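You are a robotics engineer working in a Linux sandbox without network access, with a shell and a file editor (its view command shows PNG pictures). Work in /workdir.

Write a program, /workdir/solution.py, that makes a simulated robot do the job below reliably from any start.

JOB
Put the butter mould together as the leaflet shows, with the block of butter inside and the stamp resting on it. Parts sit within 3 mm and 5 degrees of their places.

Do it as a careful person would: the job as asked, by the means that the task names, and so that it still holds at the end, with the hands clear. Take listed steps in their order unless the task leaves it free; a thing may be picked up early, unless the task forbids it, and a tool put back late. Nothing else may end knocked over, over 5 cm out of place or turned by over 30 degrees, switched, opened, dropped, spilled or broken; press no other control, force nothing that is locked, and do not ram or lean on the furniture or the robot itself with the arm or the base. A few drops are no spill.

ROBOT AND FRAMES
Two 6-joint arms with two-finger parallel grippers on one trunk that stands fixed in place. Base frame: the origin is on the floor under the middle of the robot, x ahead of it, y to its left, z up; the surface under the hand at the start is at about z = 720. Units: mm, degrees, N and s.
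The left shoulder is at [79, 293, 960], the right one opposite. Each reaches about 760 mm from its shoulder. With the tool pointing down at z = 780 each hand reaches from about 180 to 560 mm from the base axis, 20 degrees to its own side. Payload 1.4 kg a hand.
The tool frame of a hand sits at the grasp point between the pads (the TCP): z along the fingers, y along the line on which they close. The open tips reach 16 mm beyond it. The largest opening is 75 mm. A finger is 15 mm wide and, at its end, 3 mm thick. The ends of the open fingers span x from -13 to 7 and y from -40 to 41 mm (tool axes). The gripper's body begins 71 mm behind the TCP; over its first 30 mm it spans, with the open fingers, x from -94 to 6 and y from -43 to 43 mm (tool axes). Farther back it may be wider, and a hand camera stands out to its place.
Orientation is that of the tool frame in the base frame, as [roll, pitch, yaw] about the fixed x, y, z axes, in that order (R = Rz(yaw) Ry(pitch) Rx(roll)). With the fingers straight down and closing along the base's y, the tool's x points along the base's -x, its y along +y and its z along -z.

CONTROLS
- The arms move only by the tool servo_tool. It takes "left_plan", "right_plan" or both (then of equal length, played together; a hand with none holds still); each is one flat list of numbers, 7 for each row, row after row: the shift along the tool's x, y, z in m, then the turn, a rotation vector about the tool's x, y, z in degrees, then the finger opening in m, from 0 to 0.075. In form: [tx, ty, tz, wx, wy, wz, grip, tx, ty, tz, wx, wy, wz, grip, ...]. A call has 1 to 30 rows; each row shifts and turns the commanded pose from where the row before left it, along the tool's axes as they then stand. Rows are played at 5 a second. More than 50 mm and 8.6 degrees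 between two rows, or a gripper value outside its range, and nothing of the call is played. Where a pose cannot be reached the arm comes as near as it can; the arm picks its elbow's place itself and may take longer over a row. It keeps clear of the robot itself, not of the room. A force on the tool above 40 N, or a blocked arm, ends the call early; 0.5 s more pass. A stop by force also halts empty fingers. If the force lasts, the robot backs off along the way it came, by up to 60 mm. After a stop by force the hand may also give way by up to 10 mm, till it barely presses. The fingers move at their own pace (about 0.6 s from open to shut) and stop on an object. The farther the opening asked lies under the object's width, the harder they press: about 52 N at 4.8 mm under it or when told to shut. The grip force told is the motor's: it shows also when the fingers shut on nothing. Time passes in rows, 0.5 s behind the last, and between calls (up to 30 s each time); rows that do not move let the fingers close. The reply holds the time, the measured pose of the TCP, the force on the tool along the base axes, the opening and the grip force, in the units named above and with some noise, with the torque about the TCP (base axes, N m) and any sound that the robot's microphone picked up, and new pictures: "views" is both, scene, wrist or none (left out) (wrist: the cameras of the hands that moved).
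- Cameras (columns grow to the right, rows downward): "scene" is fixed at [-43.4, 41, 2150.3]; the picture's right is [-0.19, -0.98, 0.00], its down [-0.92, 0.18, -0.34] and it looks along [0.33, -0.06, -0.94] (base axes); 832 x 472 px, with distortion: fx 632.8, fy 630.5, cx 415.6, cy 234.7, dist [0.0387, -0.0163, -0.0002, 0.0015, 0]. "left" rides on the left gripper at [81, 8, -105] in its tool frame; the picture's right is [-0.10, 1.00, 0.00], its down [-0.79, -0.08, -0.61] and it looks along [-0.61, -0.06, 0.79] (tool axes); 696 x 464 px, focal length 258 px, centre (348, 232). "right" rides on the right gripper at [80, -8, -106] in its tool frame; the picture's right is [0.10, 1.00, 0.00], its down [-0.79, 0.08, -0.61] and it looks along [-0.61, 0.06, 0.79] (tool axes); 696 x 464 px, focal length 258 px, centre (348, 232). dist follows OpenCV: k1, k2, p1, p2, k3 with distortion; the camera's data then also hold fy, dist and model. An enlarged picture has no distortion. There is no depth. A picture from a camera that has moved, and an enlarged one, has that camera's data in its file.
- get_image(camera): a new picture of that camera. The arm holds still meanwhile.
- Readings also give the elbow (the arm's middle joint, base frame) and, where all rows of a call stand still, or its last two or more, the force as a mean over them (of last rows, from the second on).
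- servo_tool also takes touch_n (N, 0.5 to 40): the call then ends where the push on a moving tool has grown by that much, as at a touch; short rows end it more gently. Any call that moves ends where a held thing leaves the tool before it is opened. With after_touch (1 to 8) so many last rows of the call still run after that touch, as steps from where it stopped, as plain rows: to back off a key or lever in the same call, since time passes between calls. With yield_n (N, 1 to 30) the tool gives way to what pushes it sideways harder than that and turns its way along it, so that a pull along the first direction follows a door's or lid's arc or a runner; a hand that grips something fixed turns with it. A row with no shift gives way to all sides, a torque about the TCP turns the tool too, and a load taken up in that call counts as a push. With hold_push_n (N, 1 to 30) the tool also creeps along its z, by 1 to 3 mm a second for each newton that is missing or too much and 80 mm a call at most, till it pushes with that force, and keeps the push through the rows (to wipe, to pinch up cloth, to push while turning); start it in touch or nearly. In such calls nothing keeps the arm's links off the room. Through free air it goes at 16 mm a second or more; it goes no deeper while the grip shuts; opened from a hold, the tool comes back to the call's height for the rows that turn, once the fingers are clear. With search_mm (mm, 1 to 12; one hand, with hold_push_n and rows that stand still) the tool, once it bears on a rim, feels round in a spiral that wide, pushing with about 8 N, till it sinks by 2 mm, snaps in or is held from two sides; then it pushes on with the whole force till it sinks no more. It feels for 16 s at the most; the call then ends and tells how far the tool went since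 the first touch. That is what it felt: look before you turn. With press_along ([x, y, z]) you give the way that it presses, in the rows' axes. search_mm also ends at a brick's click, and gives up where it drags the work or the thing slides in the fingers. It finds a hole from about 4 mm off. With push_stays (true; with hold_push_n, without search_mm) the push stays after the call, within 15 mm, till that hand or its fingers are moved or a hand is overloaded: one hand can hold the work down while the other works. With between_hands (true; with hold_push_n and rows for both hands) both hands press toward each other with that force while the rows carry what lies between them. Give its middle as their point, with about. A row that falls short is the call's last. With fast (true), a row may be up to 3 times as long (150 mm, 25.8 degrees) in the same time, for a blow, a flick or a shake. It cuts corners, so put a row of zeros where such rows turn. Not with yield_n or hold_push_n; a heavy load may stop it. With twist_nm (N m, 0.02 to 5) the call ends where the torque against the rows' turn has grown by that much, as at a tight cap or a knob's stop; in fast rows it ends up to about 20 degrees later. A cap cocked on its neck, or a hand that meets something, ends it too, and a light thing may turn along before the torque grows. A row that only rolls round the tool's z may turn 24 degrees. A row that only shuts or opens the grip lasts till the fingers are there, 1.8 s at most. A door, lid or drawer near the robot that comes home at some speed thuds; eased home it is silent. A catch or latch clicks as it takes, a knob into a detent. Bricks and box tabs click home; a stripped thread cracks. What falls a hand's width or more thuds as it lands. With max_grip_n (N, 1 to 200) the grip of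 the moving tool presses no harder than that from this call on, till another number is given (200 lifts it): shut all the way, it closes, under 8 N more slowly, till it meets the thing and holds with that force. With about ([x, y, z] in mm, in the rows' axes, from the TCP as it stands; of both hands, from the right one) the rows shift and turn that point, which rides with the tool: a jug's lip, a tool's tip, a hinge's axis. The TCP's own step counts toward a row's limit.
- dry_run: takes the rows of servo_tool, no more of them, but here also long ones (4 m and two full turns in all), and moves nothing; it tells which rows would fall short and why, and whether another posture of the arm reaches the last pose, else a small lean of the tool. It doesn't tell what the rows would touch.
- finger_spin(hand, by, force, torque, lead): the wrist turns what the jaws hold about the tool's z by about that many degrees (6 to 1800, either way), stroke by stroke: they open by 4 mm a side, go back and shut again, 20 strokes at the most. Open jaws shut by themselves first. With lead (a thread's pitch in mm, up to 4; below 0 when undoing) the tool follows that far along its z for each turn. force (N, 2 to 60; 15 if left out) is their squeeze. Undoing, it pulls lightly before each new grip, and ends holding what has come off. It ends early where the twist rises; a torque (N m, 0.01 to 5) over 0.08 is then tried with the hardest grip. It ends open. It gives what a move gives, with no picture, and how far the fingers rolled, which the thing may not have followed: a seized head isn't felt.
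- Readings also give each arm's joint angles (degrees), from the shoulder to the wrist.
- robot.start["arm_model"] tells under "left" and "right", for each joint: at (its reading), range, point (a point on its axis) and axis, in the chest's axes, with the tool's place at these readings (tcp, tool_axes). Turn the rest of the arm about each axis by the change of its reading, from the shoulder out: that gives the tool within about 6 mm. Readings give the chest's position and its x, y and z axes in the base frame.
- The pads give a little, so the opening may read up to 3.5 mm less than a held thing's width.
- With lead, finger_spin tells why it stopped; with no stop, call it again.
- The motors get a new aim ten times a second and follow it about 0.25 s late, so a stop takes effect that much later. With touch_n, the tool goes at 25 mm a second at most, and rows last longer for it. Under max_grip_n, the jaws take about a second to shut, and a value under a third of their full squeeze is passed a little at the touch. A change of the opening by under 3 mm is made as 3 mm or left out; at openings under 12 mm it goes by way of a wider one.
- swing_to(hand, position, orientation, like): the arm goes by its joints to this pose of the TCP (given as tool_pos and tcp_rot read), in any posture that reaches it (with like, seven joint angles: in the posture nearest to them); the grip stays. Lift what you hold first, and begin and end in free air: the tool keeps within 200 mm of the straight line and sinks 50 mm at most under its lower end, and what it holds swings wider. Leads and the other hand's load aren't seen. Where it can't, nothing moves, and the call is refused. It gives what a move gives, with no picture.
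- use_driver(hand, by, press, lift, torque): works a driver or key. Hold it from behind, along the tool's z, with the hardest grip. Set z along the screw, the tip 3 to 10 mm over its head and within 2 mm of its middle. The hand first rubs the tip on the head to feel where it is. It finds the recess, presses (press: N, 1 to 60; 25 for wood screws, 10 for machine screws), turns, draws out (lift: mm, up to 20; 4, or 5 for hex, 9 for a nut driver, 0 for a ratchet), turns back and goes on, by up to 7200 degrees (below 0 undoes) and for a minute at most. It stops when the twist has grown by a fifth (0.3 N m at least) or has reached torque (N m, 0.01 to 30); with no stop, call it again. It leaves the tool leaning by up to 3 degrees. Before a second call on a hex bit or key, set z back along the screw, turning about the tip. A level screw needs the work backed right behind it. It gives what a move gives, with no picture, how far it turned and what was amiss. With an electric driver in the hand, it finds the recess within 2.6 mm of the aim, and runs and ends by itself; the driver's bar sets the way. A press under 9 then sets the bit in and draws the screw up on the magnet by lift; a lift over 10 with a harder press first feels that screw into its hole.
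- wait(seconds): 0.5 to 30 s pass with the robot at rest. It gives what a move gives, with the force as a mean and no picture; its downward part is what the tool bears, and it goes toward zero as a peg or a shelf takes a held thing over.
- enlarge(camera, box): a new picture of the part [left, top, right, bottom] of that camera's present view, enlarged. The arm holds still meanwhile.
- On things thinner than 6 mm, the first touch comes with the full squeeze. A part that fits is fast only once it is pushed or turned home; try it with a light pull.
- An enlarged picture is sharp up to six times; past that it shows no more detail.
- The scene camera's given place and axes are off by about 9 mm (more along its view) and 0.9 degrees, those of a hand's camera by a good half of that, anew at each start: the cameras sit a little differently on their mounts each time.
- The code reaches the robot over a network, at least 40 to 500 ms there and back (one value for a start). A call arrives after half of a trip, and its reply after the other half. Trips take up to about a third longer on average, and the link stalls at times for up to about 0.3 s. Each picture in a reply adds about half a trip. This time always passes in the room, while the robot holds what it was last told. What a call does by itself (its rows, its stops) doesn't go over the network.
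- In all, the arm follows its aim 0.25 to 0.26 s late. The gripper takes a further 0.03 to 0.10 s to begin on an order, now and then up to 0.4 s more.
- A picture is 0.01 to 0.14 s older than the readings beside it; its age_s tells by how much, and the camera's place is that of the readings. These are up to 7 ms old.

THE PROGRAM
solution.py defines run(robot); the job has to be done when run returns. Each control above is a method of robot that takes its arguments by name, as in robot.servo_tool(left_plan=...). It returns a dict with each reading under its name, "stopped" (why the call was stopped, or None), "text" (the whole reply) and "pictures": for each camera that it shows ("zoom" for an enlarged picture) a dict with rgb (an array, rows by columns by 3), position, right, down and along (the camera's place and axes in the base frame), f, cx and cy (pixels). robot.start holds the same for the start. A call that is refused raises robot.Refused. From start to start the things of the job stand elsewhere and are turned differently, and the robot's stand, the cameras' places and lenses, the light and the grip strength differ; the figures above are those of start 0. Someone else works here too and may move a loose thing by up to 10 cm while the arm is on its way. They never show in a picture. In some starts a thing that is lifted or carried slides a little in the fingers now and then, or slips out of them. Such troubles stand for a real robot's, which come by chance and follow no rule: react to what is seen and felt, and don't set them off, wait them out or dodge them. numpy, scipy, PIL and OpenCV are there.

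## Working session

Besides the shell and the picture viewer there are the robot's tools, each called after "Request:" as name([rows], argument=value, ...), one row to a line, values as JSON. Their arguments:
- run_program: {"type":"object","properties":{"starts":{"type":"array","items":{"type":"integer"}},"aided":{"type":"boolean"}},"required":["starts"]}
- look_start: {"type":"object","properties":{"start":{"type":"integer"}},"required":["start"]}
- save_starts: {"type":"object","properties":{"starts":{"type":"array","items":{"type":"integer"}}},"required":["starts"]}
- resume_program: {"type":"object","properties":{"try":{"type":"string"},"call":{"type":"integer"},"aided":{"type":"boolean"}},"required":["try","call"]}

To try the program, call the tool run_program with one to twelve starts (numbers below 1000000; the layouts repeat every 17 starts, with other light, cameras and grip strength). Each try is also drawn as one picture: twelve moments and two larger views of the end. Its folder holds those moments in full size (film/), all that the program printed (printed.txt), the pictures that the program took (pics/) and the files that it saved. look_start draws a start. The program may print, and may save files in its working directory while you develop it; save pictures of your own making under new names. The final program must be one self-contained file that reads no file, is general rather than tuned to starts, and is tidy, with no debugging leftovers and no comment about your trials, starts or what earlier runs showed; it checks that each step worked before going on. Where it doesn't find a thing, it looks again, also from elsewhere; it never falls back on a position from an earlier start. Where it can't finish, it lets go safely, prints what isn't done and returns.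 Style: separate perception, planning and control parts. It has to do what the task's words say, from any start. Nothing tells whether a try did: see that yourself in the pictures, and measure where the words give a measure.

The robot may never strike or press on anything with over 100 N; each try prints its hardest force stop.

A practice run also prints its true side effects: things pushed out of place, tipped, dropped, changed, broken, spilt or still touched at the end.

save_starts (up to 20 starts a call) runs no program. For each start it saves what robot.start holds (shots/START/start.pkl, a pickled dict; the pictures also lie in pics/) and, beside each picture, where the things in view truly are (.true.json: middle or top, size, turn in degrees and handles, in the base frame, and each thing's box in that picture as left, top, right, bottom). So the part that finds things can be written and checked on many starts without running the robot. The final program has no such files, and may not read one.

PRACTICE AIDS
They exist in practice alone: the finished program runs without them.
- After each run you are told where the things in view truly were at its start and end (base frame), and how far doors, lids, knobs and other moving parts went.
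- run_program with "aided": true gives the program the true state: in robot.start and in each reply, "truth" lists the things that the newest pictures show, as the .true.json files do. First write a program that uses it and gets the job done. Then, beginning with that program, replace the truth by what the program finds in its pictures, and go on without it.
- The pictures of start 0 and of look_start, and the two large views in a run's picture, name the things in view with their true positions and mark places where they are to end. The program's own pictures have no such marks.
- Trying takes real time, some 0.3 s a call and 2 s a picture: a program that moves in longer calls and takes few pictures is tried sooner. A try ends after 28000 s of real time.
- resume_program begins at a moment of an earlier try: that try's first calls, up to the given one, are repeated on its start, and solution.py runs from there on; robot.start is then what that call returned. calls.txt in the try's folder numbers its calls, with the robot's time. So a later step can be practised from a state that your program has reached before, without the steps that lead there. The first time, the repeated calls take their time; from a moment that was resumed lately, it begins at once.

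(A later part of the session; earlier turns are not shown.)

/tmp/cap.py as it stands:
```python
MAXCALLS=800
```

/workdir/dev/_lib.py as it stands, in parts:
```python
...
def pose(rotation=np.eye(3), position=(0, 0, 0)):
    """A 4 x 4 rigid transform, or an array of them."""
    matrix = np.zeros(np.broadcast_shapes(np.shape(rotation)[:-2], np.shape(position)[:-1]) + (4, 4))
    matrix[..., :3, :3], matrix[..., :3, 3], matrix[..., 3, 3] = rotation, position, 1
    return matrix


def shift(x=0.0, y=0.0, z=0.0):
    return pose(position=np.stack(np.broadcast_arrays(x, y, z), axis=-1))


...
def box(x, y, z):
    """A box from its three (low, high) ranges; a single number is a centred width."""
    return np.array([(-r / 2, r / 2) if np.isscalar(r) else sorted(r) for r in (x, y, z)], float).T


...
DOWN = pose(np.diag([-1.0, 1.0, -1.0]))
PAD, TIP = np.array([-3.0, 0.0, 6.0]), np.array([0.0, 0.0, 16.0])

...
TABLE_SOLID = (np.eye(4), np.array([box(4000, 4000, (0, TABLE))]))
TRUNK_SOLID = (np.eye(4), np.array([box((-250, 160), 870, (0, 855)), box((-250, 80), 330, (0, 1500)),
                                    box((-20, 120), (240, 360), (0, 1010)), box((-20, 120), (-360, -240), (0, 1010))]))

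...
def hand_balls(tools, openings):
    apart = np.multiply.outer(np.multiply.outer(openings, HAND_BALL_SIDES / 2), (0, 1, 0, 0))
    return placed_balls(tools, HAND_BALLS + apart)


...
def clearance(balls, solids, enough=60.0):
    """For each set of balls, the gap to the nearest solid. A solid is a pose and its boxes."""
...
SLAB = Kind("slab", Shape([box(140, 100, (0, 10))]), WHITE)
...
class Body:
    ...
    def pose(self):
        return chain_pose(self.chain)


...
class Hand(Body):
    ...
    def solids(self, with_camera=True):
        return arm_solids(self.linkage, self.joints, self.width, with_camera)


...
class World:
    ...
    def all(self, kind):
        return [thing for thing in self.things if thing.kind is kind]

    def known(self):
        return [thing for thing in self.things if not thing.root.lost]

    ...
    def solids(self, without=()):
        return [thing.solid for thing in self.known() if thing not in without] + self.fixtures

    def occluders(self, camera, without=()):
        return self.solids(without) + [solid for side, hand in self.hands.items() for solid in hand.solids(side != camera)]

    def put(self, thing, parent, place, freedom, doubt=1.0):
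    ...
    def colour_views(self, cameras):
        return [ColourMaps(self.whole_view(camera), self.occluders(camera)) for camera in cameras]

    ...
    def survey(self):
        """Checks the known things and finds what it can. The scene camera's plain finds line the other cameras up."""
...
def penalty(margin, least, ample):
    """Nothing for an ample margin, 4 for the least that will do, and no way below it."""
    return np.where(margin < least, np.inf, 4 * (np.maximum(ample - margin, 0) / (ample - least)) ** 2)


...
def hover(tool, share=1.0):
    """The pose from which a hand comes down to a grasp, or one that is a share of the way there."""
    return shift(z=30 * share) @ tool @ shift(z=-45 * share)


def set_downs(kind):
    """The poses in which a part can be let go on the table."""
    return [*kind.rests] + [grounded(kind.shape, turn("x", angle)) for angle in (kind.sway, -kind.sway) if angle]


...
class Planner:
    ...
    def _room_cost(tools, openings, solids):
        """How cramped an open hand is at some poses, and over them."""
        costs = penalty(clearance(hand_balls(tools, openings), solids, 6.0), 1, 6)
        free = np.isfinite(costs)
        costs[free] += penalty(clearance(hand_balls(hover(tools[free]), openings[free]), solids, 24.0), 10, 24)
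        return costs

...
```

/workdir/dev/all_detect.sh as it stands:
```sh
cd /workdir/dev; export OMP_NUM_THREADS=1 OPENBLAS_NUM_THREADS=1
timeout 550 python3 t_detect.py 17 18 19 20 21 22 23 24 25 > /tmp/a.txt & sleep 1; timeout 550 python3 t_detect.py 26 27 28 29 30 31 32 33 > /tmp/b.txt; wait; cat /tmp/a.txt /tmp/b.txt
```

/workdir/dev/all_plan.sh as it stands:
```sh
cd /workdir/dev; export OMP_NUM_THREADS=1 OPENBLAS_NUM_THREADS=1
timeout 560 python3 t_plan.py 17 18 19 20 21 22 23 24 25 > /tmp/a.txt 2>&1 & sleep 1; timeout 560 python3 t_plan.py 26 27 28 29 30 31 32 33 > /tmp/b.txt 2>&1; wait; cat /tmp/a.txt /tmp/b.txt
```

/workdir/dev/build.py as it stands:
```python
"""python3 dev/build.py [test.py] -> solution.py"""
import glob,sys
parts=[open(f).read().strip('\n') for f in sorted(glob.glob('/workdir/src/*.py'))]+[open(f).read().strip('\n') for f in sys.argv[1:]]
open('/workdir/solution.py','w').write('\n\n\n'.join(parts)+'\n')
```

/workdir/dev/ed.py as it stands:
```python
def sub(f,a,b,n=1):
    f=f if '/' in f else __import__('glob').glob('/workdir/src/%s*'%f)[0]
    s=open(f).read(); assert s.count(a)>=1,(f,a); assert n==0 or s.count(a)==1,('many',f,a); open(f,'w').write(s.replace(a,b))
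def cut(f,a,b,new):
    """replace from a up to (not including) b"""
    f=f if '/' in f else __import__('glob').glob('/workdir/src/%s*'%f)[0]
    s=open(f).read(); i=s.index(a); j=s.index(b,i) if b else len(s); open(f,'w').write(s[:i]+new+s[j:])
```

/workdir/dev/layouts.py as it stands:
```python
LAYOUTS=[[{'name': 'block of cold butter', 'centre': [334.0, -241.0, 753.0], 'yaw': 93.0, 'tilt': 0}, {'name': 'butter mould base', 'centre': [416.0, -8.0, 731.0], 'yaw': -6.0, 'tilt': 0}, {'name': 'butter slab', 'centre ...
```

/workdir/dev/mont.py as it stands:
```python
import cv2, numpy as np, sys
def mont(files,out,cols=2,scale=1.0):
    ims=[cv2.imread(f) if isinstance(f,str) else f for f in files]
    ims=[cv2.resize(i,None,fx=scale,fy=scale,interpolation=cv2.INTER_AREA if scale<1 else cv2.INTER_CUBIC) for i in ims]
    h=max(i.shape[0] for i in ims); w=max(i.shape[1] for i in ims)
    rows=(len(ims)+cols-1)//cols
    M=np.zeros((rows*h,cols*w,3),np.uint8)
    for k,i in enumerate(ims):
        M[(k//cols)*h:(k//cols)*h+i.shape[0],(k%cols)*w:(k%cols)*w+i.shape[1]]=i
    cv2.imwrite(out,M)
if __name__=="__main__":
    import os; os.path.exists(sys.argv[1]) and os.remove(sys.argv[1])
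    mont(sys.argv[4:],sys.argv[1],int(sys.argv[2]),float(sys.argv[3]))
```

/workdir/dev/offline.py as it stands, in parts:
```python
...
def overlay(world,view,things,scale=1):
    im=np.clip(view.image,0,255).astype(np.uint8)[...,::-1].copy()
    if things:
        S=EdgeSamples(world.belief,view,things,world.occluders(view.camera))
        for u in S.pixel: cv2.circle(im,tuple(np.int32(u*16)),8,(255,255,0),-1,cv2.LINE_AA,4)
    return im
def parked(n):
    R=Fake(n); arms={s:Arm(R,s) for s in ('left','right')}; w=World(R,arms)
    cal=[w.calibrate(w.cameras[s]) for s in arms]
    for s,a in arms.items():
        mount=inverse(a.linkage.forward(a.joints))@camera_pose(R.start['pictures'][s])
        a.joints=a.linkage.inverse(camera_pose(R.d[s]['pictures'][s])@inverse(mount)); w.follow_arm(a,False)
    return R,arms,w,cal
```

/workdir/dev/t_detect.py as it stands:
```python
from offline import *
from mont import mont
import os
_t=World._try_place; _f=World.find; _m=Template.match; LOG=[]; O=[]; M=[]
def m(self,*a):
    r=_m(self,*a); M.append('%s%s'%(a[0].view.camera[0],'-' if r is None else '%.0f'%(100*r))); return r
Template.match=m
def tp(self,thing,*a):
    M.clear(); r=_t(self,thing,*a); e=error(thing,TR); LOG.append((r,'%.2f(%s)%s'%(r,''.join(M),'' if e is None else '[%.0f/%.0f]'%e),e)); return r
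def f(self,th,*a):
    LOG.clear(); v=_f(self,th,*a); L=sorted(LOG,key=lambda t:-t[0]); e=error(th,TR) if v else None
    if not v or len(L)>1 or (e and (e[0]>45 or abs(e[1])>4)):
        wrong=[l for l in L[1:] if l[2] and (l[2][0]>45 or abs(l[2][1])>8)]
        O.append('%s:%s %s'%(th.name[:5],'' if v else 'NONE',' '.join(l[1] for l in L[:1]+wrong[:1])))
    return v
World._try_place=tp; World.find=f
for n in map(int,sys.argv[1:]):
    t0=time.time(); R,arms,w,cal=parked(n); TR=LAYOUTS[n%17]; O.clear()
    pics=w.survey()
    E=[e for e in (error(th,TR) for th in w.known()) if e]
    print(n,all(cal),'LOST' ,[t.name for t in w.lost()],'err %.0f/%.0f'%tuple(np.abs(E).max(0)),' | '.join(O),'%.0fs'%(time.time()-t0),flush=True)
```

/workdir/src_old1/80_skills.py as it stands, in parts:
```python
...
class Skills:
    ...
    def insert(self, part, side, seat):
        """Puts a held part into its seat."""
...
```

```bash
cd /workdir && cat src/30_fit.py src/35_detect.py
```

```text
# ----------------------------------------------------------------------------
# Perception
# ----------------------------------------------------------------------------

class Link:
    """An uncertain transform. Chains of links place the cameras and the parts."""

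    def __init__(self, value):
        self.value, self.slots = value, None

    def matrix(self):
        return self.value

    def basis(self):
        """The twist, in the link's own frame, for a unit change of each parameter."""
        return np.eye(6)

    def moved(self, value, change):
        return value @ from_twist(change)


def chain_pose(chain):
    return functools.reduce(np.matmul, (link.matrix() for link in chain))


class Belief:
    """The joint uncertainty of all links (an error-state Kalman filter)."""

    def __init__(self):
        self.links, self.covariance = [], np.zeros((0, 0))

    def add(self, link, spread):
        link.slots = slice(6 * len(self.links), 6 * len(self.links) + 6)
        self.links.append(link)
        self.covariance = np.pad(self.covariance, (0, 6))
        self.loosen(link, spread)
        return link

    def loosen(self, link, spread, axes=np.eye(4)):
        root = adjoint(axes) * np.asarray(spread, float)
        self.covariance[link.slots, link.slots] += root @ root.T

    def reset(self, link, value):
        link.value = value
        self.covariance[link.slots, :] = self.covariance[:, link.slots] = 0

    def attach(self, link, change):
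        """Moves a link's end by an exact transform."""
        carry = np.eye(len(self.covariance))
        carry[link.slots, link.slots] = adjoint(inverse(change))
        link.value, self.covariance = link.value @ change, carry @ self.covariance @ carry.T

    def save(self):
        return [link.value for link in self.links], self.covariance.copy()

    def restore(self, saved, change=None):
        self.covariance = saved[1].copy()
        for link, value in zip(self.links, saved[0]):
            link.value = value if change is None else link.moved(value, change[link.slots])

    def jacobian(self, chain):
        """How the end of a chain twists (robot's frame) with every parameter."""
        result, frame = np.zeros((6, len(self.covariance))), np.eye(4)
        for link in chain:
            frame = frame @ link.matrix()
            result[:, link.slots] += adjoint(frame) @ link.basis()
        return result

    def spread(self, chain, other):
        """The standard deviations of one chain's end against another's, in its own frame."""
        relative = adjoint(inverse(chain_pose(chain))) @ (self.jacobian(chain) - self.jacobian(other))
        return np.sqrt(np.diag(relative @ self.covariance @ relative.T))

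    def sighted(self, chain, camera, spread):
        """Notes that a chain's end lies within `spread` mm of the camera's sight line to where it is believed to be."""
        origin = chain_pose(chain)[:3, 3]
        ray = origin - chain_pose(camera)[:3, 3]
        relative = adjoint(shift(*-origin))[:3] @ (self.jacobian(chain) - self.jacobian(camera))
        rows = (np.eye(3) - np.outer(ray, ray) / (ray @ ray)) @ relative
        shared = rows @ self.covariance
        self.covariance = self.covariance - shared.T @ np.linalg.solve(shared @ rows.T + spread ** 2 * np.eye(3), shared)


class Body:
    """A shape at the end of a chain of links."""

    def __init__(self, name, shape, link):
        self.name, self.shape, self.link, self.parent = name, shape, link, None

    @property
    def chain(self):
        return (self.parent.chain if self.parent else []) + [self.link]

    @property
    def pose(self):
        return chain_pose(self.chain)


class View:
    """An undistorted picture, taken by the camera at the end of a chain."""

    def __init__(self, camera, picture, chain):
        self.camera, self.chain, rgb = camera, chain, np.ascontiguousarray(picture["rgb"])
        self.focal = np.array([picture["f"], picture.get("fy", picture["f"])], float)
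        self.centre = np.array([picture["cx"], picture["cy"]], float) - 0.5
        if np.any(picture.get("dist", 0)):
            matrix = np.vstack([np.c_[np.diag(self.focal), self.centre], (0, 0, 1)])
            rgb = cv2.undistort(rgb, matrix, np.array(picture["dist"], float))
        self.size = np.array(rgb.shape[1::-1])
        self.image = cv2.GaussianBlur(rgb.astype(np.float32), (0, 0), 0.7)

    @property
    def pose(self):
        return chain_pose(self.chain)

    def pixels(self, in_camera):
        return in_camera[..., :2] / np.maximum(in_camera[..., 2:], 1) * self.focal + self.centre

    def project(self, points):
        return self.pixels(apply(inverse(self.pose), points))

    def shows(self, pixels, margin=0):
        return ((pixels >= margin) & (pixels <= self.size - 1 - margin)).all(axis=-1)

    def colours(self, pixels):
        pixels = pixels.astype(np.float32)
        return cv2.remap(self.image, pixels[..., 0], pixels[..., 1], cv2.INTER_LINEAR, borderMode=cv2.BORDER_REPLICATE)


def free_sight(points, eye, solids):
    """What share of the way to each point lies in front of all solids. A solid is a pose and its boxes."""
    shares = np.ones(len(points))
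    for frame, boxes in solids:
        local = inverse(frame)
        ends, start = apply(local, points), apply(local, eye)
        hull = np.array([[boxes[:, 0].min(axis=0), boxes[:, 1].max(axis=0)]])
        suspects = np.flatnonzero(first_hits(hull, start, ends) < shares)
        if len(suspects):
            hits = in_batches(functools.partial(first_hits, boxes, start), ends[suspects])
            shares[suspects] = np.minimum(shares[suspects], hits)
    return shares


def hidden(points, eye, solids):
    return free_sight(points, eye, solids) < 1


class EdgeSamples:
    """The visible edge points of some bodies, and how they move across their edges in a picture."""

    def __init__(self, belief, view, bodies, solids):
        camera, camera_jacobian = view.pose, belief.jacobian(view.chain)
        parts = [self._of_body(view, camera, body, solids, belief.jacobian(body.chain) - camera_jacobian)
                 for body in bodies]
        self.owner = np.concatenate([np.full(len(part[0]), i) for i, part in enumerate(parts)])
        self.pixel, self.normal, self.jacobian, self.outline, self.noise = map(np.concatenate, zip(*parts))

    @staticmethod
    def _of_body(view, camera, body, solids, twist_jacobian):
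        shape, frame, eye = body.shape, body.pose, camera[:3, 3]
        to_camera = inverse(camera) @ frame
        index, points, outline = shape.edges_from(apply(inverse(frame), eye))
        outward = (shape.face_a + shape.face_b)[index]
        keep = view.shows(view.pixels(apply(to_camera, points)), 3) & (outline | (shape.radius == 0))
        keep[keep] = ~hidden(apply(frame, (shape.points[index] + 0.05 * outward)[keep]), eye, solids)
        index, points, outline, outward = index[keep], points[keep], outline[keep], outward[keep]
        seen = apply(to_camera, points)
        pixel = view.pixels(seen)
        tangent = view.pixels(apply(to_camera, points + 0.1 * shape.along[index])) - pixel
        normal = tangent[:, ::-1] * (1, -1) / (np.linalg.norm(tangent, axis=1, keepdims=True) + 1e-9)
        beside = view.pixels(apply(to_camera, points + 0.1 * outward)) - pixel
        normal *= np.where((beside * normal).sum(1) < 0, -1, 1)[:, None]
        slope = normal * view.focal / seen[:, 2:]
        gradient = np.c_[slope, -(slope * seen[:, :2]).sum(1) / seen[:, 2]]
        by_twist = np.c_[gradient, np.radians(np.cross(seen, gradient))]
        # The samples of one edge share its error, so each counts for less the more there are.
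        shared = 0.15 ** 2 + ((0.08 + 0.1 * shape.radius) * view.focal[0] / seen[:, 2]) ** 2
        noise = 0.4 ** 2 + shared * np.bincount(shape.edge[index], minlength=1)[shape.edge[index]]
        return pixel, normal, by_twist @ adjoint(inverse(camera)) @ twist_jacobian, outline, noise

    def peaks(self, view, reach, step):
        """Strengths and exact offsets of the picture's edges on a line across each sample."""
        offsets = step * np.arange(-math.ceil(reach / step) - 2, math.ceil(reach / step) + 3)
        line = self.pixel[:, None] + offsets[None, :, None] * self.normal[:, None]
        tangent = self.normal[:, None, ::-1] * (1, -1)
        profile = sum(view.colours(line + t * tangent) for t in (-1.5, 0, 1.5)) / 3
        contrast = np.linalg.norm(profile[:, 2:] - profile[:, :-2], axis=2) / (2 * step)
        before, here, after = contrast[:, :-2], contrast[:, 1:-1], contrast[:, 2:]
        is_peak = (here > before) & (here >= after) & view.shows(line[:, 2:-2], 1)
        strength = is_peak * np.clip((here / (25 + profile[:, 2:-2].mean(axis=2)) - 0.015) / 0.06, 0, 1)
        exact = offsets[2:-2] + is_peak * step * 0.5 * (before - after) / np.minimum(before - 2 * here + after, -1e-9)
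        return strength.astype(np.float32), exact.astype(np.float32)


def search_edges(samples, view, root, rng):
    """Tries many shifts that the belief allows and lets each slide to the nearest edges; gives the best."""
    count, motion = len(samples.pixel), samples.jacobian @ root
    effects, modes = np.linalg.eigh(motion.T @ motion)
    rank = int(np.clip((effects > 0.09 * count).sum(), 1, 12))
    motion = (motion @ modes[:, -rank:]).astype(np.float32)
    typical = np.percentile(np.linalg.norm(motion, axis=1), 70)
    strength, exact = samples.peaks(view, np.clip(3 * typical + 4, 6, 150), 1.0)
    strength *= np.where(samples.outline, 1.0, 0.6)[:, None].astype(np.float32)
    middle, rows = strength.shape[1] // 2, np.arange(count)
    products = (motion[:, :, None] * motion[:, None, :]).reshape(count, -1)
    guesses = rng.normal(size=(int(np.clip(60 * typical, 40, 900)), rank)).astype(np.float32)
    guesses[0] = 0
    evidence = min(0.3, 60 / count)
    for width in np.geomspace(max(1.2, 0.3 * typical), 1.2, 5):
        kernel = np.exp(-0.5 * (np.arange(-math.ceil(3 * width), math.ceil(3 * width) + 1) / width) ** 2)[None]
        mass, moment = (cv2.filter2D(a, -1, kernel, borderType=cv2.BORDER_CONSTANT) for a in (strength, strength * exact))
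        target, trust = moment / np.maximum(mass, 1e-4), mass / (mass + 0.3)
        for _ in range(3):
            cells = np.clip(np.rint(guesses @ motion.T).astype(int) + middle, 0, 2 * middle)
            weights = trust[rows, cells] * (evidence / width ** 2)
            normal = (weights @ products).reshape(-1, rank, rank) + np.eye(rank)
            guesses = np.linalg.solve(normal, ((weights * target[rows, cells]) @ motion)[..., None])[..., 0].astype(np.float32)
        cells = np.clip(np.rint(guesses @ motion.T).astype(int) + middle, 0, 2 * middle)
        score = 2 * evidence * trust[rows, cells].sum(axis=1) - 0.5 * (guesses ** 2).sum(axis=1)
        guesses = guesses[np.argsort(-score)[:max(20, len(guesses) // 2)]]
    return modes[:, -rank:] @ guesses[0]


def fit_edges(belief, view, bodies, solids, rng):
    """Updates the belief so that the bodies' edges lie on the picture's.

    Returns, for each body, the share of its visible edges that the picture bears out, and their number of samples.
    """
    prior = belief.save()
    values, vectors = np.linalg.eigh(belief.covariance)
    root = vectors * np.sqrt(np.maximum(values, 0))
    change = np.zeros(len(root))
    for stage, reach in enumerate((None, 5, 3, 2, 1.5)):
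        samples = EdgeSamples(belief, view, bodies, solids())
        if len(samples.pixel) < 12:
            belief.restore(prior)
            return [(0.0, 0)] * len(bodies)
        if reach is None:
            change = search_edges(samples, view, root, rng)
        else:
            strength, exact = samples.peaks(view, reach, 0.5)
            best = (strength * np.exp(-0.5 * (exact / (0.6 * reach)) ** 2)).argmax(axis=1)
            strength, offset = (a[np.arange(len(best)), best] for a in (strength, exact))
            motion, step = samples.jacobian @ root, np.zeros(len(root))
            for _ in range(3):
                miss = offset - motion @ step
                weights = strength / samples.noise / (1 + (miss / (0.3 * reach)) ** 2) ** 2
                information = (motion.T * weights) @ motion + np.eye(len(root))
                step = np.linalg.solve(information, motion.T @ (weights * offset) - change)
            change = change + step
        belief.restore(prior, root @ change)
    belief.covariance = root @ np.linalg.solve(information, root.T)
    borne_out = (strength > 0.15) & (np.abs(offset - motion @ step) < 1.0)
    counts = np.where(samples.outline, 1.0, 0.3 + 0.7 * borne_out)
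    owned = [samples.owner == i for i in range(len(bodies))]
    return [(borne_out[own].sum() / max(counts[own].sum(), 1), int(own.sum())) for own in owned]


def groove_evidence(view, place, solids):
    """How strongly a view shows a side board's grooves on the face where its model has them; negative for the other.

    Each probe is a line of points across a groove's place, on a face or on the top edge, with plain wood at both ends.
    """
    spots = [(3.5, 70, 0, 1)] * 3 + [(6, z, 1, 0) for z in range(25, 70, 10)]
    probes = [([(x + step, sign * y, z) for step in (-9.5, -2.5, 0, 2.5, 9.5)], (0, sign * out, up), -sign)
              for x in (52, -52) for sign in (1, -1) for y, z, out, up in spots]
    eye, total = view.pose[:3, 3], 0.0
    for points, normal, vote in probes:
        points = apply(place, points)
        pixels, ray = view.project(points), eye - points[2]
        if (ray @ place[:3, :3] @ normal > 0.35 * np.linalg.norm(ray) and np.linalg.norm(pixels[0] - pixels[-1]) > 16
                and view.shows(pixels).all() and not hidden(points, eye, solids).any()):
            light = np.log(view.colours(pixels[None])[0].mean(axis=1) + 10)
            contrast = np.abs(light[1:-1, None] - light[[0, -1]]).min(axis=1).max()
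            total += vote * np.clip(contrast / 0.14 - 1, -1, 1)
    return total
class ColourMaps:
    """How well each pixel of a view fits each material, from 0 to 1."""

    TO_FEATURES = np.array([[0.2, 0.25, 0.05], [1, -1, 0], [0, 0.8, -0.8]], np.float32).T
    ANY_COLOUR = 4e-4

    def __init__(self, view, solids):
        self.view = view
        gain = np.float32(TABLE_COLOUR / self._table_colour(solids))
        features = (view.image * gain) @ self.TO_FEATURES
        self.fits = np.array([self._likelihood(features, material, 255 * gain) for material in MATERIALS])
        rivals = [self.fits[1:].max(axis=0)] + [self.fits[0]] * (len(MATERIALS) - 1)
        maps = [np.float16(fit / (fit + rival + self.ANY_COLOUR)) for fit, rival in zip(self.fits, rivals)]
        self.plain = self.maps = np.pad(maps, ((0, 0), (1, 1), (1, 1)), constant_values=0.3)

    def _table_colour(self, solids):
        points = np.array(list(itertools.product(range(300, 650, 8), range(-450, 350, 8), [TABLE + 1])))
        pixels = self.view.project(points)
        bare = self.view.shows(pixels) & ~hidden(points, self.view.pose[:3, 3], solids)
        return np.median(self.view.colours(pixels[bare][None])[0], axis=0) if bare.sum() > 50 else np.array(TABLE_COLOUR)

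    def _likelihood(self, features, material, brightest):
        shades, nearest = np.minimum(np.float32(material.shades), brightest) @ self.TO_FEATURES, np.float32(np.inf)
        for light, dark in zip(shades, shades[1:]):
            offset, step = features - light, dark - light
            offset -= np.clip(offset @ step / (step @ step + 1), 0, 1)[..., None] * step
            nearest = np.minimum(nearest, np.einsum("...i,...i", offset, offset))
        return (1 + nearest / (8 * material.scatter ** 2)) ** -5 / material.scatter ** 2

    def discount(self, solids):
        """Lets the pixels that known solids cover count for less."""
        covered = np.zeros(self.plain.shape[1:], np.uint8)
        for frame, boxes in solids:
            for corners in apply(inverse(self.view.pose) @ frame, box_corners(boxes)):
                if corners[:, 2].min() > 20:
                    cv2.fillConvexPoly(covered, cv2.convexHull(np.int32(self.view.pixels(corners) + 1.5)), 1)
        self.maps = self.plain * np.float16(1 - 0.5 * covered)
        self.maps[0, covered > 0] = 0.6

    def cells(self, places, points):
        pixels = self.view.pixels(apply(inverse(self.view.pose) @ places, points))
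        return tuple(np.moveaxis(np.clip(pixels + 1.5, 0, self.view.size + 1).astype(np.int32), -1, 0)[::-1])


class Template:
    """Groups of points of one material each: in some things that stand together (kind, pose), and round them.

    Round them the table should show, and their own material should not.
    """

    def __init__(self, members, rng):
        def within(boxes, count):
            picks = np.array(boxes)[rng.integers(len(boxes), size=count)]
            return rng.uniform(picks[:, 0], picks[:, 1])

        groups, eyes = [], apply(turn("z", np.arange(0, 360, 45)), [(600, 0, 1000)])[:, 0]
        for kind, place in members:
            shape, others = kind.shape, [(frame, one.shape.solid) for one, frame in members if frame is not place]
            inset = (shape.points - 4 * (shape.face_a + shape.face_b))[shape.convex]
            points = rng.permutation(apply(place, np.vstack([rng.choice(inset, 135), within(shape.boxes, 75)])))
            points = points[np.mean([hidden(points, eye, others) for eye in eyes], axis=0) < 0.3]
            if len(points) > 50:
                groups.append((kind.material, points[:70]))
            if kind.marks:
                groups.append((kind.marks[0], apply(place, within(kind.marks[1], 30))))
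        corners = np.vstack([apply(place, kind.shape.corners) for kind, place in members])
        ground = within([(corners.min(axis=0) - 18, corners.max(axis=0) + 18)], 3000) * (1, 1, 0)
        gaps = np.min([box_distance(kind.shape.boxes, apply(inverse(place), ground)) for kind, place in members], axis=0)
        ring = ground[(gaps > 7) & (gaps < 16)]
        groups += [(TABLE_TOP, ring[:40]), (groups[0][0], ring[40:80])]
        self.points = np.vstack([points for _, points in groups])
        self.materials = np.array([MATERIALS.index(material) for material, points in groups for _ in points])
        self.groups = np.repeat(np.eye(len(groups)), [len(points) for _, points in groups], axis=0)
        self.weights = np.r_[np.full(len(groups) - 2, 0.65 / (len(groups) - 2)), 0.12, 0.23]
        self.inside, self.unwanted = ~self.groups[:, -2:].any(axis=1), self.groups[:, -1]

    def _score(self, values, picks):
        """The groups' mean fits, multiplied so that each of them has to be there."""
        groups, values = self.groups[picks], np.abs(self.unwanted[picks] - values)
        return np.exp(np.log((values @ groups + 0.6) / (groups.sum(axis=0) + 1)) @ self.weights)

    def likely_places(self, colours, rng):
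        """Where on the table the things may be: pairs of a score and a pose."""
        def scores(guesses, picks=slice(None)):
            places = shift(guesses[..., 0], guesses[..., 1], TABLE) @ turn("z", guesses[..., 2])
            return self._score(colours.maps[(self.materials[picks], *colours.cells(places, self.points[picks]))], picks)

        def best(guesses, picks, count):
            return guesses[np.argsort(-in_batches(lambda batch: scores(batch, picks), guesses))[:count]]

        grid = np.stack(np.meshgrid(np.arange(100, 1000, 12.0), np.arange(-800, 700, 12.0), 0), axis=-1).reshape(-1, 3)
        grid[:, 2] = rng.uniform(0, 360, len(grid))
        grid = best(grid, self.inside, 1200)[:, None] + np.outer(np.arange(0, 360, 15), (0, 0, 1))
        grid, seeds = grid.reshape(-1, 3), np.zeros((0, 3))
        for guess in best(grid, slice(None, None, 2), 3000):
            if len(seeds) < 24 and (np.abs((guess - seeds + 180) % 360 - 180) > (30, 30, 25)).any(axis=1).all():
                seeds = np.vstack([seeds, guess])
        for step in (10, 8, 6, 4, 3, 2):
            guesses = seeds[:, None] + step * np.vstack([np.zeros(3), rng.normal(size=(60, 3))])
            seeds = guesses[np.arange(len(seeds)), scores(guesses).argmax(axis=1)]
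        return [(score, shift(x, y, TABLE) @ turn("z", yaw)) for score, (x, y, yaw) in zip(scores(seeds), seeds)]

    def match(self, colours, place, own, others):
        """The score at one place, from the points that no solid hides; None if most are out of sight."""
        view, points = colours.view, apply(place, self.points) + (0, 0, 1)
        seen = view.shows(view.project(points)) & ~hidden(points, view.pose[:3, 3], others)
        if seen[self.inside].mean() < 0.5:
            return None
        for frame, boxes in own:
            seen &= (box_distance(boxes, apply(inverse(frame), points)) < 2) | ~hidden(points, view.pose[:3, 3], [(frame, boxes)])
        return self._score(colours.plain[(self.materials[seen], *colours.cells(place, self.points[seen]))], seen)


class Silhouette:
    """How much of its own colour a part would cover in a picture, where no known thing accounts for that colour."""

    FAR = 4000.0

    def __init__(self, colours, layers):
        """The layers are what is known to be in the picture: pairs of some solids and their material."""
        self.colours, view = colours, colours.view
        pixels = np.dstack(np.meshgrid(*(np.arange(0.5, size, 2) for size in view.size)))
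        far = apply(view.pose, self.FAR * np.insert((pixels - view.centre) / view.focal, 2, 1, axis=2)).reshape(-1, 3)
        shares = np.reshape([free_sight(far, view.pose[:3, 3], solids) for solids, _ in layers], (-1, *pixels.shape[:2]))
        whole = np.ix_(np.arange(view.size[1]) // 2, np.arange(view.size[0]) // 2)
        expected = np.array([MATERIALS.index(material) for _, material in layers])[shares.argmin(axis=0)[whole]]
        rival = np.take_along_axis(colours.fits, expected[None], 0) + colours.fits[0] + colours.ANY_COLOUR
        table = cv2.erode(np.uint8(colours.plain[0] > 0.7), np.ones((5, 5)))
        if table.any():
            cv2.fillConvexPoly(table, cv2.convexHull(cv2.findNonZero(table)), 1)
        self.votes = np.minimum(np.pad((colours.fits - rival) / (colours.fits + rival), ((0, 0), (1, 1), (1, 1))), table)
        self.depth = np.pad(self.FAR * shares.min(axis=0)[whole], 1)

    def evidence(self, places, points, materials):
        """From 1 where the picture shows a point's material to -1 where it doesn't; 0 where the point is hidden."""
        cells = self.colours.cells(places, points)
        depths = apply(inverse(self.colours.view.pose) @ places, points)[..., 2]
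        return self.votes[(materials, *cells)] * (depths < self.depth[cells] + 4)

    def score(self, places, points, normals, materials):
        """The evidence of the surface that faces the camera, by its area in the picture."""
        eyes = (inverse(places) @ self.colours.view.pose)[..., :3, 3]
        areas = np.maximum(eyes / np.linalg.norm(eyes, axis=-1, keepdims=True) @ normals.T, 0)
        return 4 * (areas * self.evidence(places, points, materials)).mean(axis=-1)


def tumbled_places(kind, silhouettes, origin, reach, rng):
    """The poses of all sorts in which a part may lie, the likeliest first; each with the picture that shows it best.

    It has probably not got farther from `origin` than `reach` mm.
    """
    points, normals = kind.shape.surface(240, rng)
    materials = np.full(len(points), MATERIALS.index(kind.material))
    if kind.marks:
        materials[box_distance(kind.shape.boxes, points) > 0.5] = MATERIALS.index(kind.marks[0])
    points = points - kind.shape.middle

    def oddness(spots):
        return 3e-4 * spots[..., 2] + 0.1 * (np.linalg.norm((spots - origin)[..., :2], axis=-1) / reach) ** 4

    def scores(places, count=None):
        surface = points[:count], normals[:count], materials[:count]
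        return np.array([silhouette.score(places, *surface) for silhouette in silhouettes]) - oddness(places[..., :3, 3])

    spots = np.mgrid[150:900:8, -700:600:8, TABLE + 6:TABLE + 130:12].reshape(3, -1).T
    evidence = sum(one.evidence(np.eye(4), spots, MATERIALS.index(kind.material)) - oddness(spots) for one in silhouettes)
    spots = spots[np.argsort(-evidence)[(1500 * rng.random(16000) ** 2).astype(int)]]
    places = pose(Rotation.random(len(spots), rng).as_matrix(), spots) @ shift(*-rng.choice(points, len(spots)).T)
    places = places[np.argsort(-in_batches(lambda batch: scores(batch, 80).sum(axis=0), places))[:160]]
    for step in (12, 10, 8, 7, 6, 5, 4, 3, 2, 1.5):
        twists = step * np.vstack([np.zeros(6), rng.normal(size=(50, 6)) * rng.random((50, 1))])
        guesses = places[:, None] @ [from_twist(twist * (1, 1, 1, 2.5, 1.5, 1.5)) for twist in twists]
        totals = in_batches(lambda batch: scores(batch).sum(axis=0), guesses, 10)
        best = np.argsort(-totals.max(axis=1))[:int(0.85 * len(places))]
        places = guesses[best, totals.argmax(axis=1)[best]]
    return [(silhouettes[best].colours, place @ shift(*-kind.shape.middle))
            for best, place in zip(scores(places).argmax(axis=0), places)]


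def pail_place(view):
    """Where the whey pail most likely stands: the share of its blue rim that shows, and its pose."""
    red, _, blue = np.moveaxis(view.image / (view.image.mean(axis=2, keepdims=True) + 20), 2, 0)
    blueness, (radius, height) = np.pad(blue - red, 1, constant_values=np.nan), PAIL_RIM
    rings = (turn("z", np.arange(0, 360, 10)) @ shift(radius + np.c_[[0, -14, 14]], 0, height))[..., :3, 3]

    def blue_share(centres):
        cells = np.clip(view.project(centres[:, None] + rings[:, None]) + 1.5, 0, view.size + 1).astype(int)
        rim, inside, outside = blueness[cells[..., 1], cells[..., 0]]
        return np.nan_to_num(np.clip(10 * (rim - np.maximum(inside, outside)), -1, 1)).mean(axis=1)

    spots = np.mgrid[200:1100:6, -1000:1000:6, TABLE:TABLE + 1].reshape(3, -1).T
    shares = in_batches(blue_share, spots)
    return shares.max(), shift(*spots[shares.argmax()])


def distinct(candidates, shape):
    """Leaves out the pairs of a picture and a pose that are much like an earlier one."""
    kept = []
    for source, place in candidates:
        gaps = (np.linalg.norm(apply(place, shape.corners)[:, None] - apply(earlier, shape.corners), axis=2)
                for picture, earlier in kept if picture is source)
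        if all(gap.min(axis=1).max() > 15 for gap in gaps):
            kept.append((source, place))
    return kept
```

```bash
cd /workdir/dev && python3 - <<'E'
from ed import *
sub('25','''TRUNK_SOLID = (np.eye(4), np.array([box((-250, 160), 870, (0, 855)), box((-250, 80), 330, (0, 1500)),
''','''SHOULDER_BEAM = box((-250, 160), 870, (0, 855))
TRUNK_SOLID = (np.eye(4), np.array([SHOULDER_BEAM, box((-250, 80), 330, (0, 1500)),
''')
sub('24','''PAD, TIP = np.array([-3.0, 0.0, 6.0]), np.array([0.0, 0.0, 16.0])''','''PAD, TIP, LENS = np.array([(-3.0, 0.0, 6.0), (0.0, 0.0, 16.0), (80.0, 0.0, -105.0)])''')
sub('40','''        return self.solids(without) + [solid for side, hand in self.hands.items() for solid in hand.solids(side != camera)]
''','''        arms = [solid for side, hand in self.hands.items() for solid in hand.solids(side != camera)]
        return self.solids(without) + arms + [(np.eye(4), SHOULDER_BEAM[None])]
''')
sub('62','''def set_downs(kind):''','''def sight_cost(tools):
    """The shoulder beam would hide the work from a camera that is over it."""
    lens = np.minimum(*((each @ shift(*LENS))[..., 0, 3] for each in (tools, hover(tools))))
    return np.clip(0.4 * (SHOULDER_BEAM[1, 0] + 20 - lens), 0, 16)


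def set_downs(kind):''')
sub('62','''        """How cramped an open hand is at some poses, and over them."""
        costs = penalty(clearance(hand_balls(tools, openings), solids, 6.0), 1, 6)
''','''        """How cramped an open hand is at some poses and over them, and how badly it sees from there."""
        costs = penalty(clearance(hand_balls(tools, openings), solids, 6.0), 1, 6) + sight_cost(tools)
''')
E
cd /workdir; python3 dev/build.py; sh dev/all_plan.sh 2>&1 | cut -c1-400 | tail -40
```

```text
0 side /l 3.4 e3:1.6 | side /l 4.4 e4:1.2 | end b/l 0.0 e3:0.5 | end b/l 0.5 e2:0.5 | hoop/r 4.2 e4:0.6 | butte/r 1.8 e4:0.2 | stamp/r 0.1 e4:0.8 3s
1 side /l 0.1 e4:1.3 | side /l 2.0 e4:1.0 | end b/l 0.0 e4:0.5 | end b/l 0.0 e3:0.5 | hoop/r 5.6 e4:0.5 | butte/r 3.8 e4:0.7 | stamp/r 0.4 e4:0.8 2s
2 side /l 4.2 -> TABLE(398,137,-75 d418/89)[61s] | side /r 4.4 e2:0.9 | side /l 8.3 -> TABLE(457,39,-18 d351/31)[27s] | side /r 2.0 e2:0.9 | end b/r 3.7 e2:0.5 | end b/l 3.8 e3:0.5 | hoop/r 5.5 e3:0.5 | butte/r 7.7 e4:0.8 | stamp/r 2.5 -> TABLE(277,-161,147 d79/76)[18s] | stamp/r 1.8 e3:0.8 111s
3 side /l 1.3 e3:1.2 | side /l 2.4 e4:0.9 | end b/l 0.1 e3:0.5 | end b/l 2.1 e2:0.5 | hoop/r 4.9 e4:0.6 | butte/r 7.7 e4:0.8 | stamp/r 1.0 e3:0.8 3s
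4 side /l 0.5 e3:0.9 | side /l 4.7 e4:1.3 | end b/l 0.1 e3:0.5 | end b/r 1.9 e3:0.5 | hoop/r 3.6 e4:0.6 | butte/r 3.8 e4:0.7 | stamp/r 0.4 e3:0.8 3s
5 side /l 0.0 e4:1.3 | side /l 1.1 e3:1.1 | end b/l 0.0 e4:0.5 | end b/l 0.1 e3:0.5 | hoop/r 4.2 e4:0.6 | butte/l 4.0 e4:0.7 | stamp/r 1.0 e4:0.8 3s
6 side /l 1.8 e4:1.3 | long /l 3.8 -> TABLE(523,292,104 d123/1)[21s] | side /l 0.2 e4:1.3 | end b/l 0.0 e4:0.5 | end b/l 2.1 e2:1.1 | hoop/r 3.5 e2:0.6 | butte/r 4.9 e4:0.0 | stamp/r 0.4 e3:0.8 | long /l 4.4 -> TABLE(647,302,103 d124/0) 24s
7 base/l 11.6 -> TABLE(447,0,180 d72/9)[24s] | side /l 0.7 e4:1.3 | long /l 4.3 -> TABLE(586,267,-124 d46/35)[20s] | side /l 1.5 e4:1.2 | end b/l 0.1 e3:0.5 | end b/l 1.0 e2:0.4 | hoop/r 3.2 e4:0.6 | butte/r 2.2 e4:0.4 | stamp/r 0.1 e3:0.8 | long /l 4.8 -> TABLE(618,294,-91 d42/33) 46s
8 side /l 6.4[19s] e4:1.1 | long /l 9.5 -> TABLE(570,52,-110 d79/14)[21s] | side /r 2.8 e4:0.6 | end b/l 2.1 e2:0.5 | end b/l 2.5 -> TABLE(422,93,108 d130/41)[29s] | end b/r 2.0 e2:0.5 | hoop/r 5.1 e4:0.6 | butte/r 2.2 e4:0.4 | stamp/r 0.2 e3:0.8 | long /l 7.9 -> TABLE(638,90,-95 d78/15) 71s
9 base/r 11.2 -> TABLE(385,-59,-112 d169/2)[24s] | side /l 0.0 e3:1.3 | side /l 1.5 e2:1.3 | end b/l 0.1 e3:0.5 | end b/l 0.4 e3:0.5 | hoop/r 3.4 e4:0.6 | butte/r 0.8 e4:0.1 | stamp/r 0.0 e4:0.8 27s
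10 side /l 0.0 e4:1.3 | side /l 0.8 e2:1.4 | end b/l 0.1 e2:0.5 | end b/l 0.2 e2:0.5 | hoop/r 3.2 e4:0.6 | butte/r 2.2 e4:0.4 | stamp/r 0.2 e3:0.8 4s
11 base/r 25.0 -> TABLE(448,-97,-115 d87/6)[20s] | side /l 1.6[22s] e2:0.9 | side /l 8.0 -> TABLE(490,87,-176 d230/71)[29s] | side /r 1.0 e4:1.2 | end b/l 0.4 e2:0.5 | end b/l 1.0 e2:0.4 | hoop/r 4.1 e4:0.6 | butte/r 1.0 e4:0.1 | stamp/r 0.1 e4:0.8 72s
12 base/r 10.2 -> TABLE(414,-84,103 d159/14)[23s] | side /l 0.1 e3:1.3 | side /l 0.4 e3:1.3 | end b/l 0.1 e3:0.5 | end b/r 0.4 e4:0.5 | hoop/r 3.2 e4:0.6 | butte/r 0.8 e4:0.1 | stamp/r 0.0 e4:0.8 27s
13 base/r 32.8 -> TABLE(469,-109,91 d110/42)[20s] | side /r 5.5[22s] e4:0.3 | side /l 10.4 e4:0.1 | end b/l 1.0 e3:0.4 | end b/l 4.8 e1:1.2 | hoop/r 3.2 e4:0.6 | butte/r 1.0 e4:0.1 | stamp/r 0.0 e4:0.8 43s
14 base/r 21.9 -> TABLE(534,-73,93 d42/40)[19s] | side /l 4.3 e2:1.5 | side /r 4.8 e4:0.6 | end b/r 0.4 e3:0.5 | end b/r 1.0 e3:0.4 | hoop/r 3.6 e3:0.6 | butte/r 4.6 e4:1.4 | stamp/r 0.4 e3:0.8 21s
15 side /l 0.5 e2:1.3 | side /l 3.7 e3:0.9 | end b/r 1.0 e4:0.4 | end b/r 1.9 e4:0.5 | hoop/r 4.6 e2:0.6 | butte/r 3.6 e4:0.6 | stamp/r 0.4 e4:0.8 3s
16 side /l 1.4 e2:0.9 | side /r 4.2 e4:0.6 | end b/r 1.0 e3:0.4 | end b/l 2.3 e2:1.1 | hoop/r 6.0 e4:0.5 | butte/r 3.3 e4:0.4 | stamp/r 0.2 e3:0.8 3s
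```

```bash
cd /workdir; sh dev/all_detect.sh 2>&1 | cut -c1-40 | tail -40
```

```text
17 True LOST [] err 2/1 long : 0.79(s87)
18 True LOST [] err 4/1 long : 0.80(s93)
19 True LOST [] err 6/1 leafl: 0.82(s85l
20 True LOST [] err 3/1 long : 0.80(s88)
21 True LOST [] err 5/1 base: 0.80(s95)[
22 True LOST [] err 5/1 base: 0.81(s94)[
23 True LOST [] err 8/1 base: 0.82(s93)[
24 True LOST [] err 12/1 long : 0.80(s92
25 True LOST [] err 5/1 base: 0.81(s94)[
26 True LOST [] err 10/1 long : 0.80(s86
27 True LOST [] err 45/2 long : 0.79(s87
28 True LOST [] err 5/1 base:NONE 0.62(s
29 True LOST ['short rack'] err 8/1 base
30 True LOST [] err 3/1 long : 0.81(s92)
31 True LOST [] err 6/1 long : 0.80(s90)
32 True LOST [] err 7/1 long : 0.83(s90)
33 True LOST [] err 4/1 long : 0.80(s84)
```

```bash
cd /workdir/dev; cat offline.py | head -60; cat > /tmp/t27.py <<'E'
import sys; sys.path.insert(0,'/workdir/dev')
from offline import *
from mont import mont
R,arms,w,cal=parked(27); w.survey(); pics=w.colour_views(w.cameras)
mont([overlay(w,p.view,w.known()) for p in pics],'/tmp/m.png',2)
print(w.all(SLAB)[0].pose[:3,3],[t for t in LAYOUTS[10] if 'slab' in t['name']])
E
python3 /tmp/t27.py
```

```text
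"""A fake robot that replays the survey pictures."""
import sys,pickle,glob,time; sys.path.insert(0,'/workdir'); sys.path.insert(0,'/workdir/dev')
import numpy as np, cv2
src='\n\n'.join(open(f).read() for f in sorted(glob.glob('/workdir/src/*.py')))
open('/workdir/dev/_lib.py','w').write(src)
from _lib import *
from layouts import LAYOUTS
np.set_printoptions(precision=1,suppress=True,linewidth=200)
class Fake:
    def __init__(s,n):
        s.d=pickle.load(open(glob.glob(f'/workdir/runs/01[23]_start{n}/survey.pkl')[0],'rb')); s.start=s.d['start']; s.zooms=0
    def get_image(s,camera): return s.d[camera]
    def enlarge(s,camera,box):
        s.zooms+=1
        p=dict(s.d[camera]['pictures'][camera]); rgb=np.ascontiguousarray(p['rgb']); l,t,r,b=box; H,W=rgb.shape[:2]
        if np.any(p.get('dist',0)):
            K=np.array([[p['f'],0,p['cx']-.5],[0,p.get('fy',p['f']),p['cy']-.5],[0,0,1]]); rgb=cv2.undistort(rgb,K,np.array(p['dist'],float))
        k=min(W/(r-l),H/(b-t),1.5); im=cv2.resize(rgb[t:b,l:r],None,fx=k,fy=k,interpolation=cv2.INTER_CUBIC)
        p.update(rgb=im,fy=p.get('fy',p['f'])*k,f=p['f']*k,cx=(p['cx']-l)*k,cy=(p['cy']-t)*k,dist=0)
        return {'pictures':{'zoom':p}}
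NAMES={'base':'butter mould base','side board':'grooved side board','end board':'dark end board','hoop':'mould hoop','butter':'block of cold butter','stamp':'butter stamp','slab':'butter slab','long rack':'long board rack','short rack':'short board rack'}
def error(thing,truth):
    c=apply(thing.pose,thing.shape.corners.mean(0)); T=[t for t in truth if t['name']==NAMES.get(thing.name)]
    if not T: return None
    t=min(T,key=lambda t:np.linalg.norm(c[:2]-t['centre'][:2])); dy=90 if thing.kind is END_BOARD else 0
    return np.linalg.norm(c[:2]-t['centre'][:2]),(heading(thing.pose)-t['yaw']-dy+90)%180-90
def overlay(world,view,things,scale=1):
    im=np.clip(view.image,0,255).astype(np.uint8)[...,::-1].copy()
    if things:
        S=EdgeSamples(world.belief,view,things,world.occluders(view.camera))
        for u in S.pixel: cv2.circle(im,tuple(np.int32(u*16)),8,(255,255,0),-1,cv2.LINE_AA,4)
    return im
def parked(n):
    R=Fake(n); arms={s:Arm(R,s) for s in ('left','right')}; w=World(R,arms)
    cal=[w.calibrate(w.cameras[s]) for s in arms]
    for s,a in arms.items():
        mount=inverse(a.linkage.forward(a.joints))@camera_pose(R.start['pictures'][s])
        a.joints=a.linkage.inverse(camera_pose(R.d[s]['pictures'][s])@inverse(mount)); w.follow_arm(a,False)
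    return R,arms,w,cal
[ 337.3 -282.2  720. ] [{'name': 'butter slab', 'centre': [337.0, -236.0, 725.0], 'yaw': -89.0, 'tilt': 0}]
```

View /tmp/m.png

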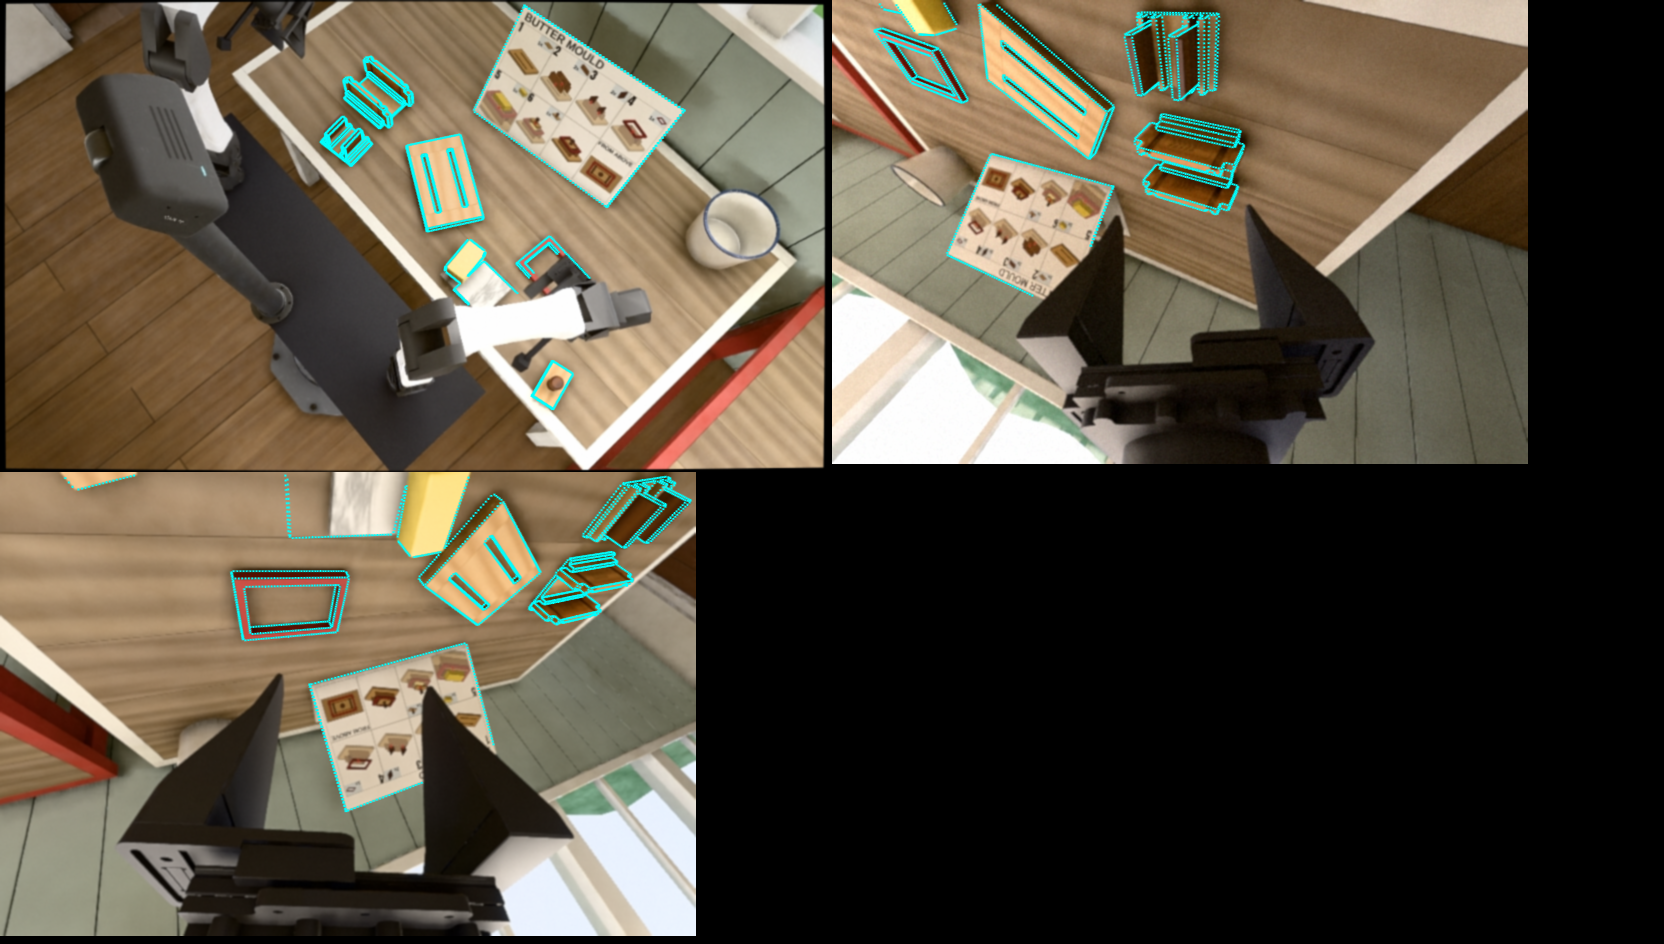

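```bash
cd /workdir; rm -rf runs/0[0-3]*/pics runs/04[0-7]*/pics 2>/dev/null; ls runs/012_start17 runs/013_start27 2>/dev/null | head; printf 'MAXCALLS=900\n' > /tmp/cap.py; python3 dev/build.py dev/harness.py /tmp/cap.py
```

```text
runs/012_start17:
calls.txt
film.png
printed.txt
solution.py
survey.pkl
```

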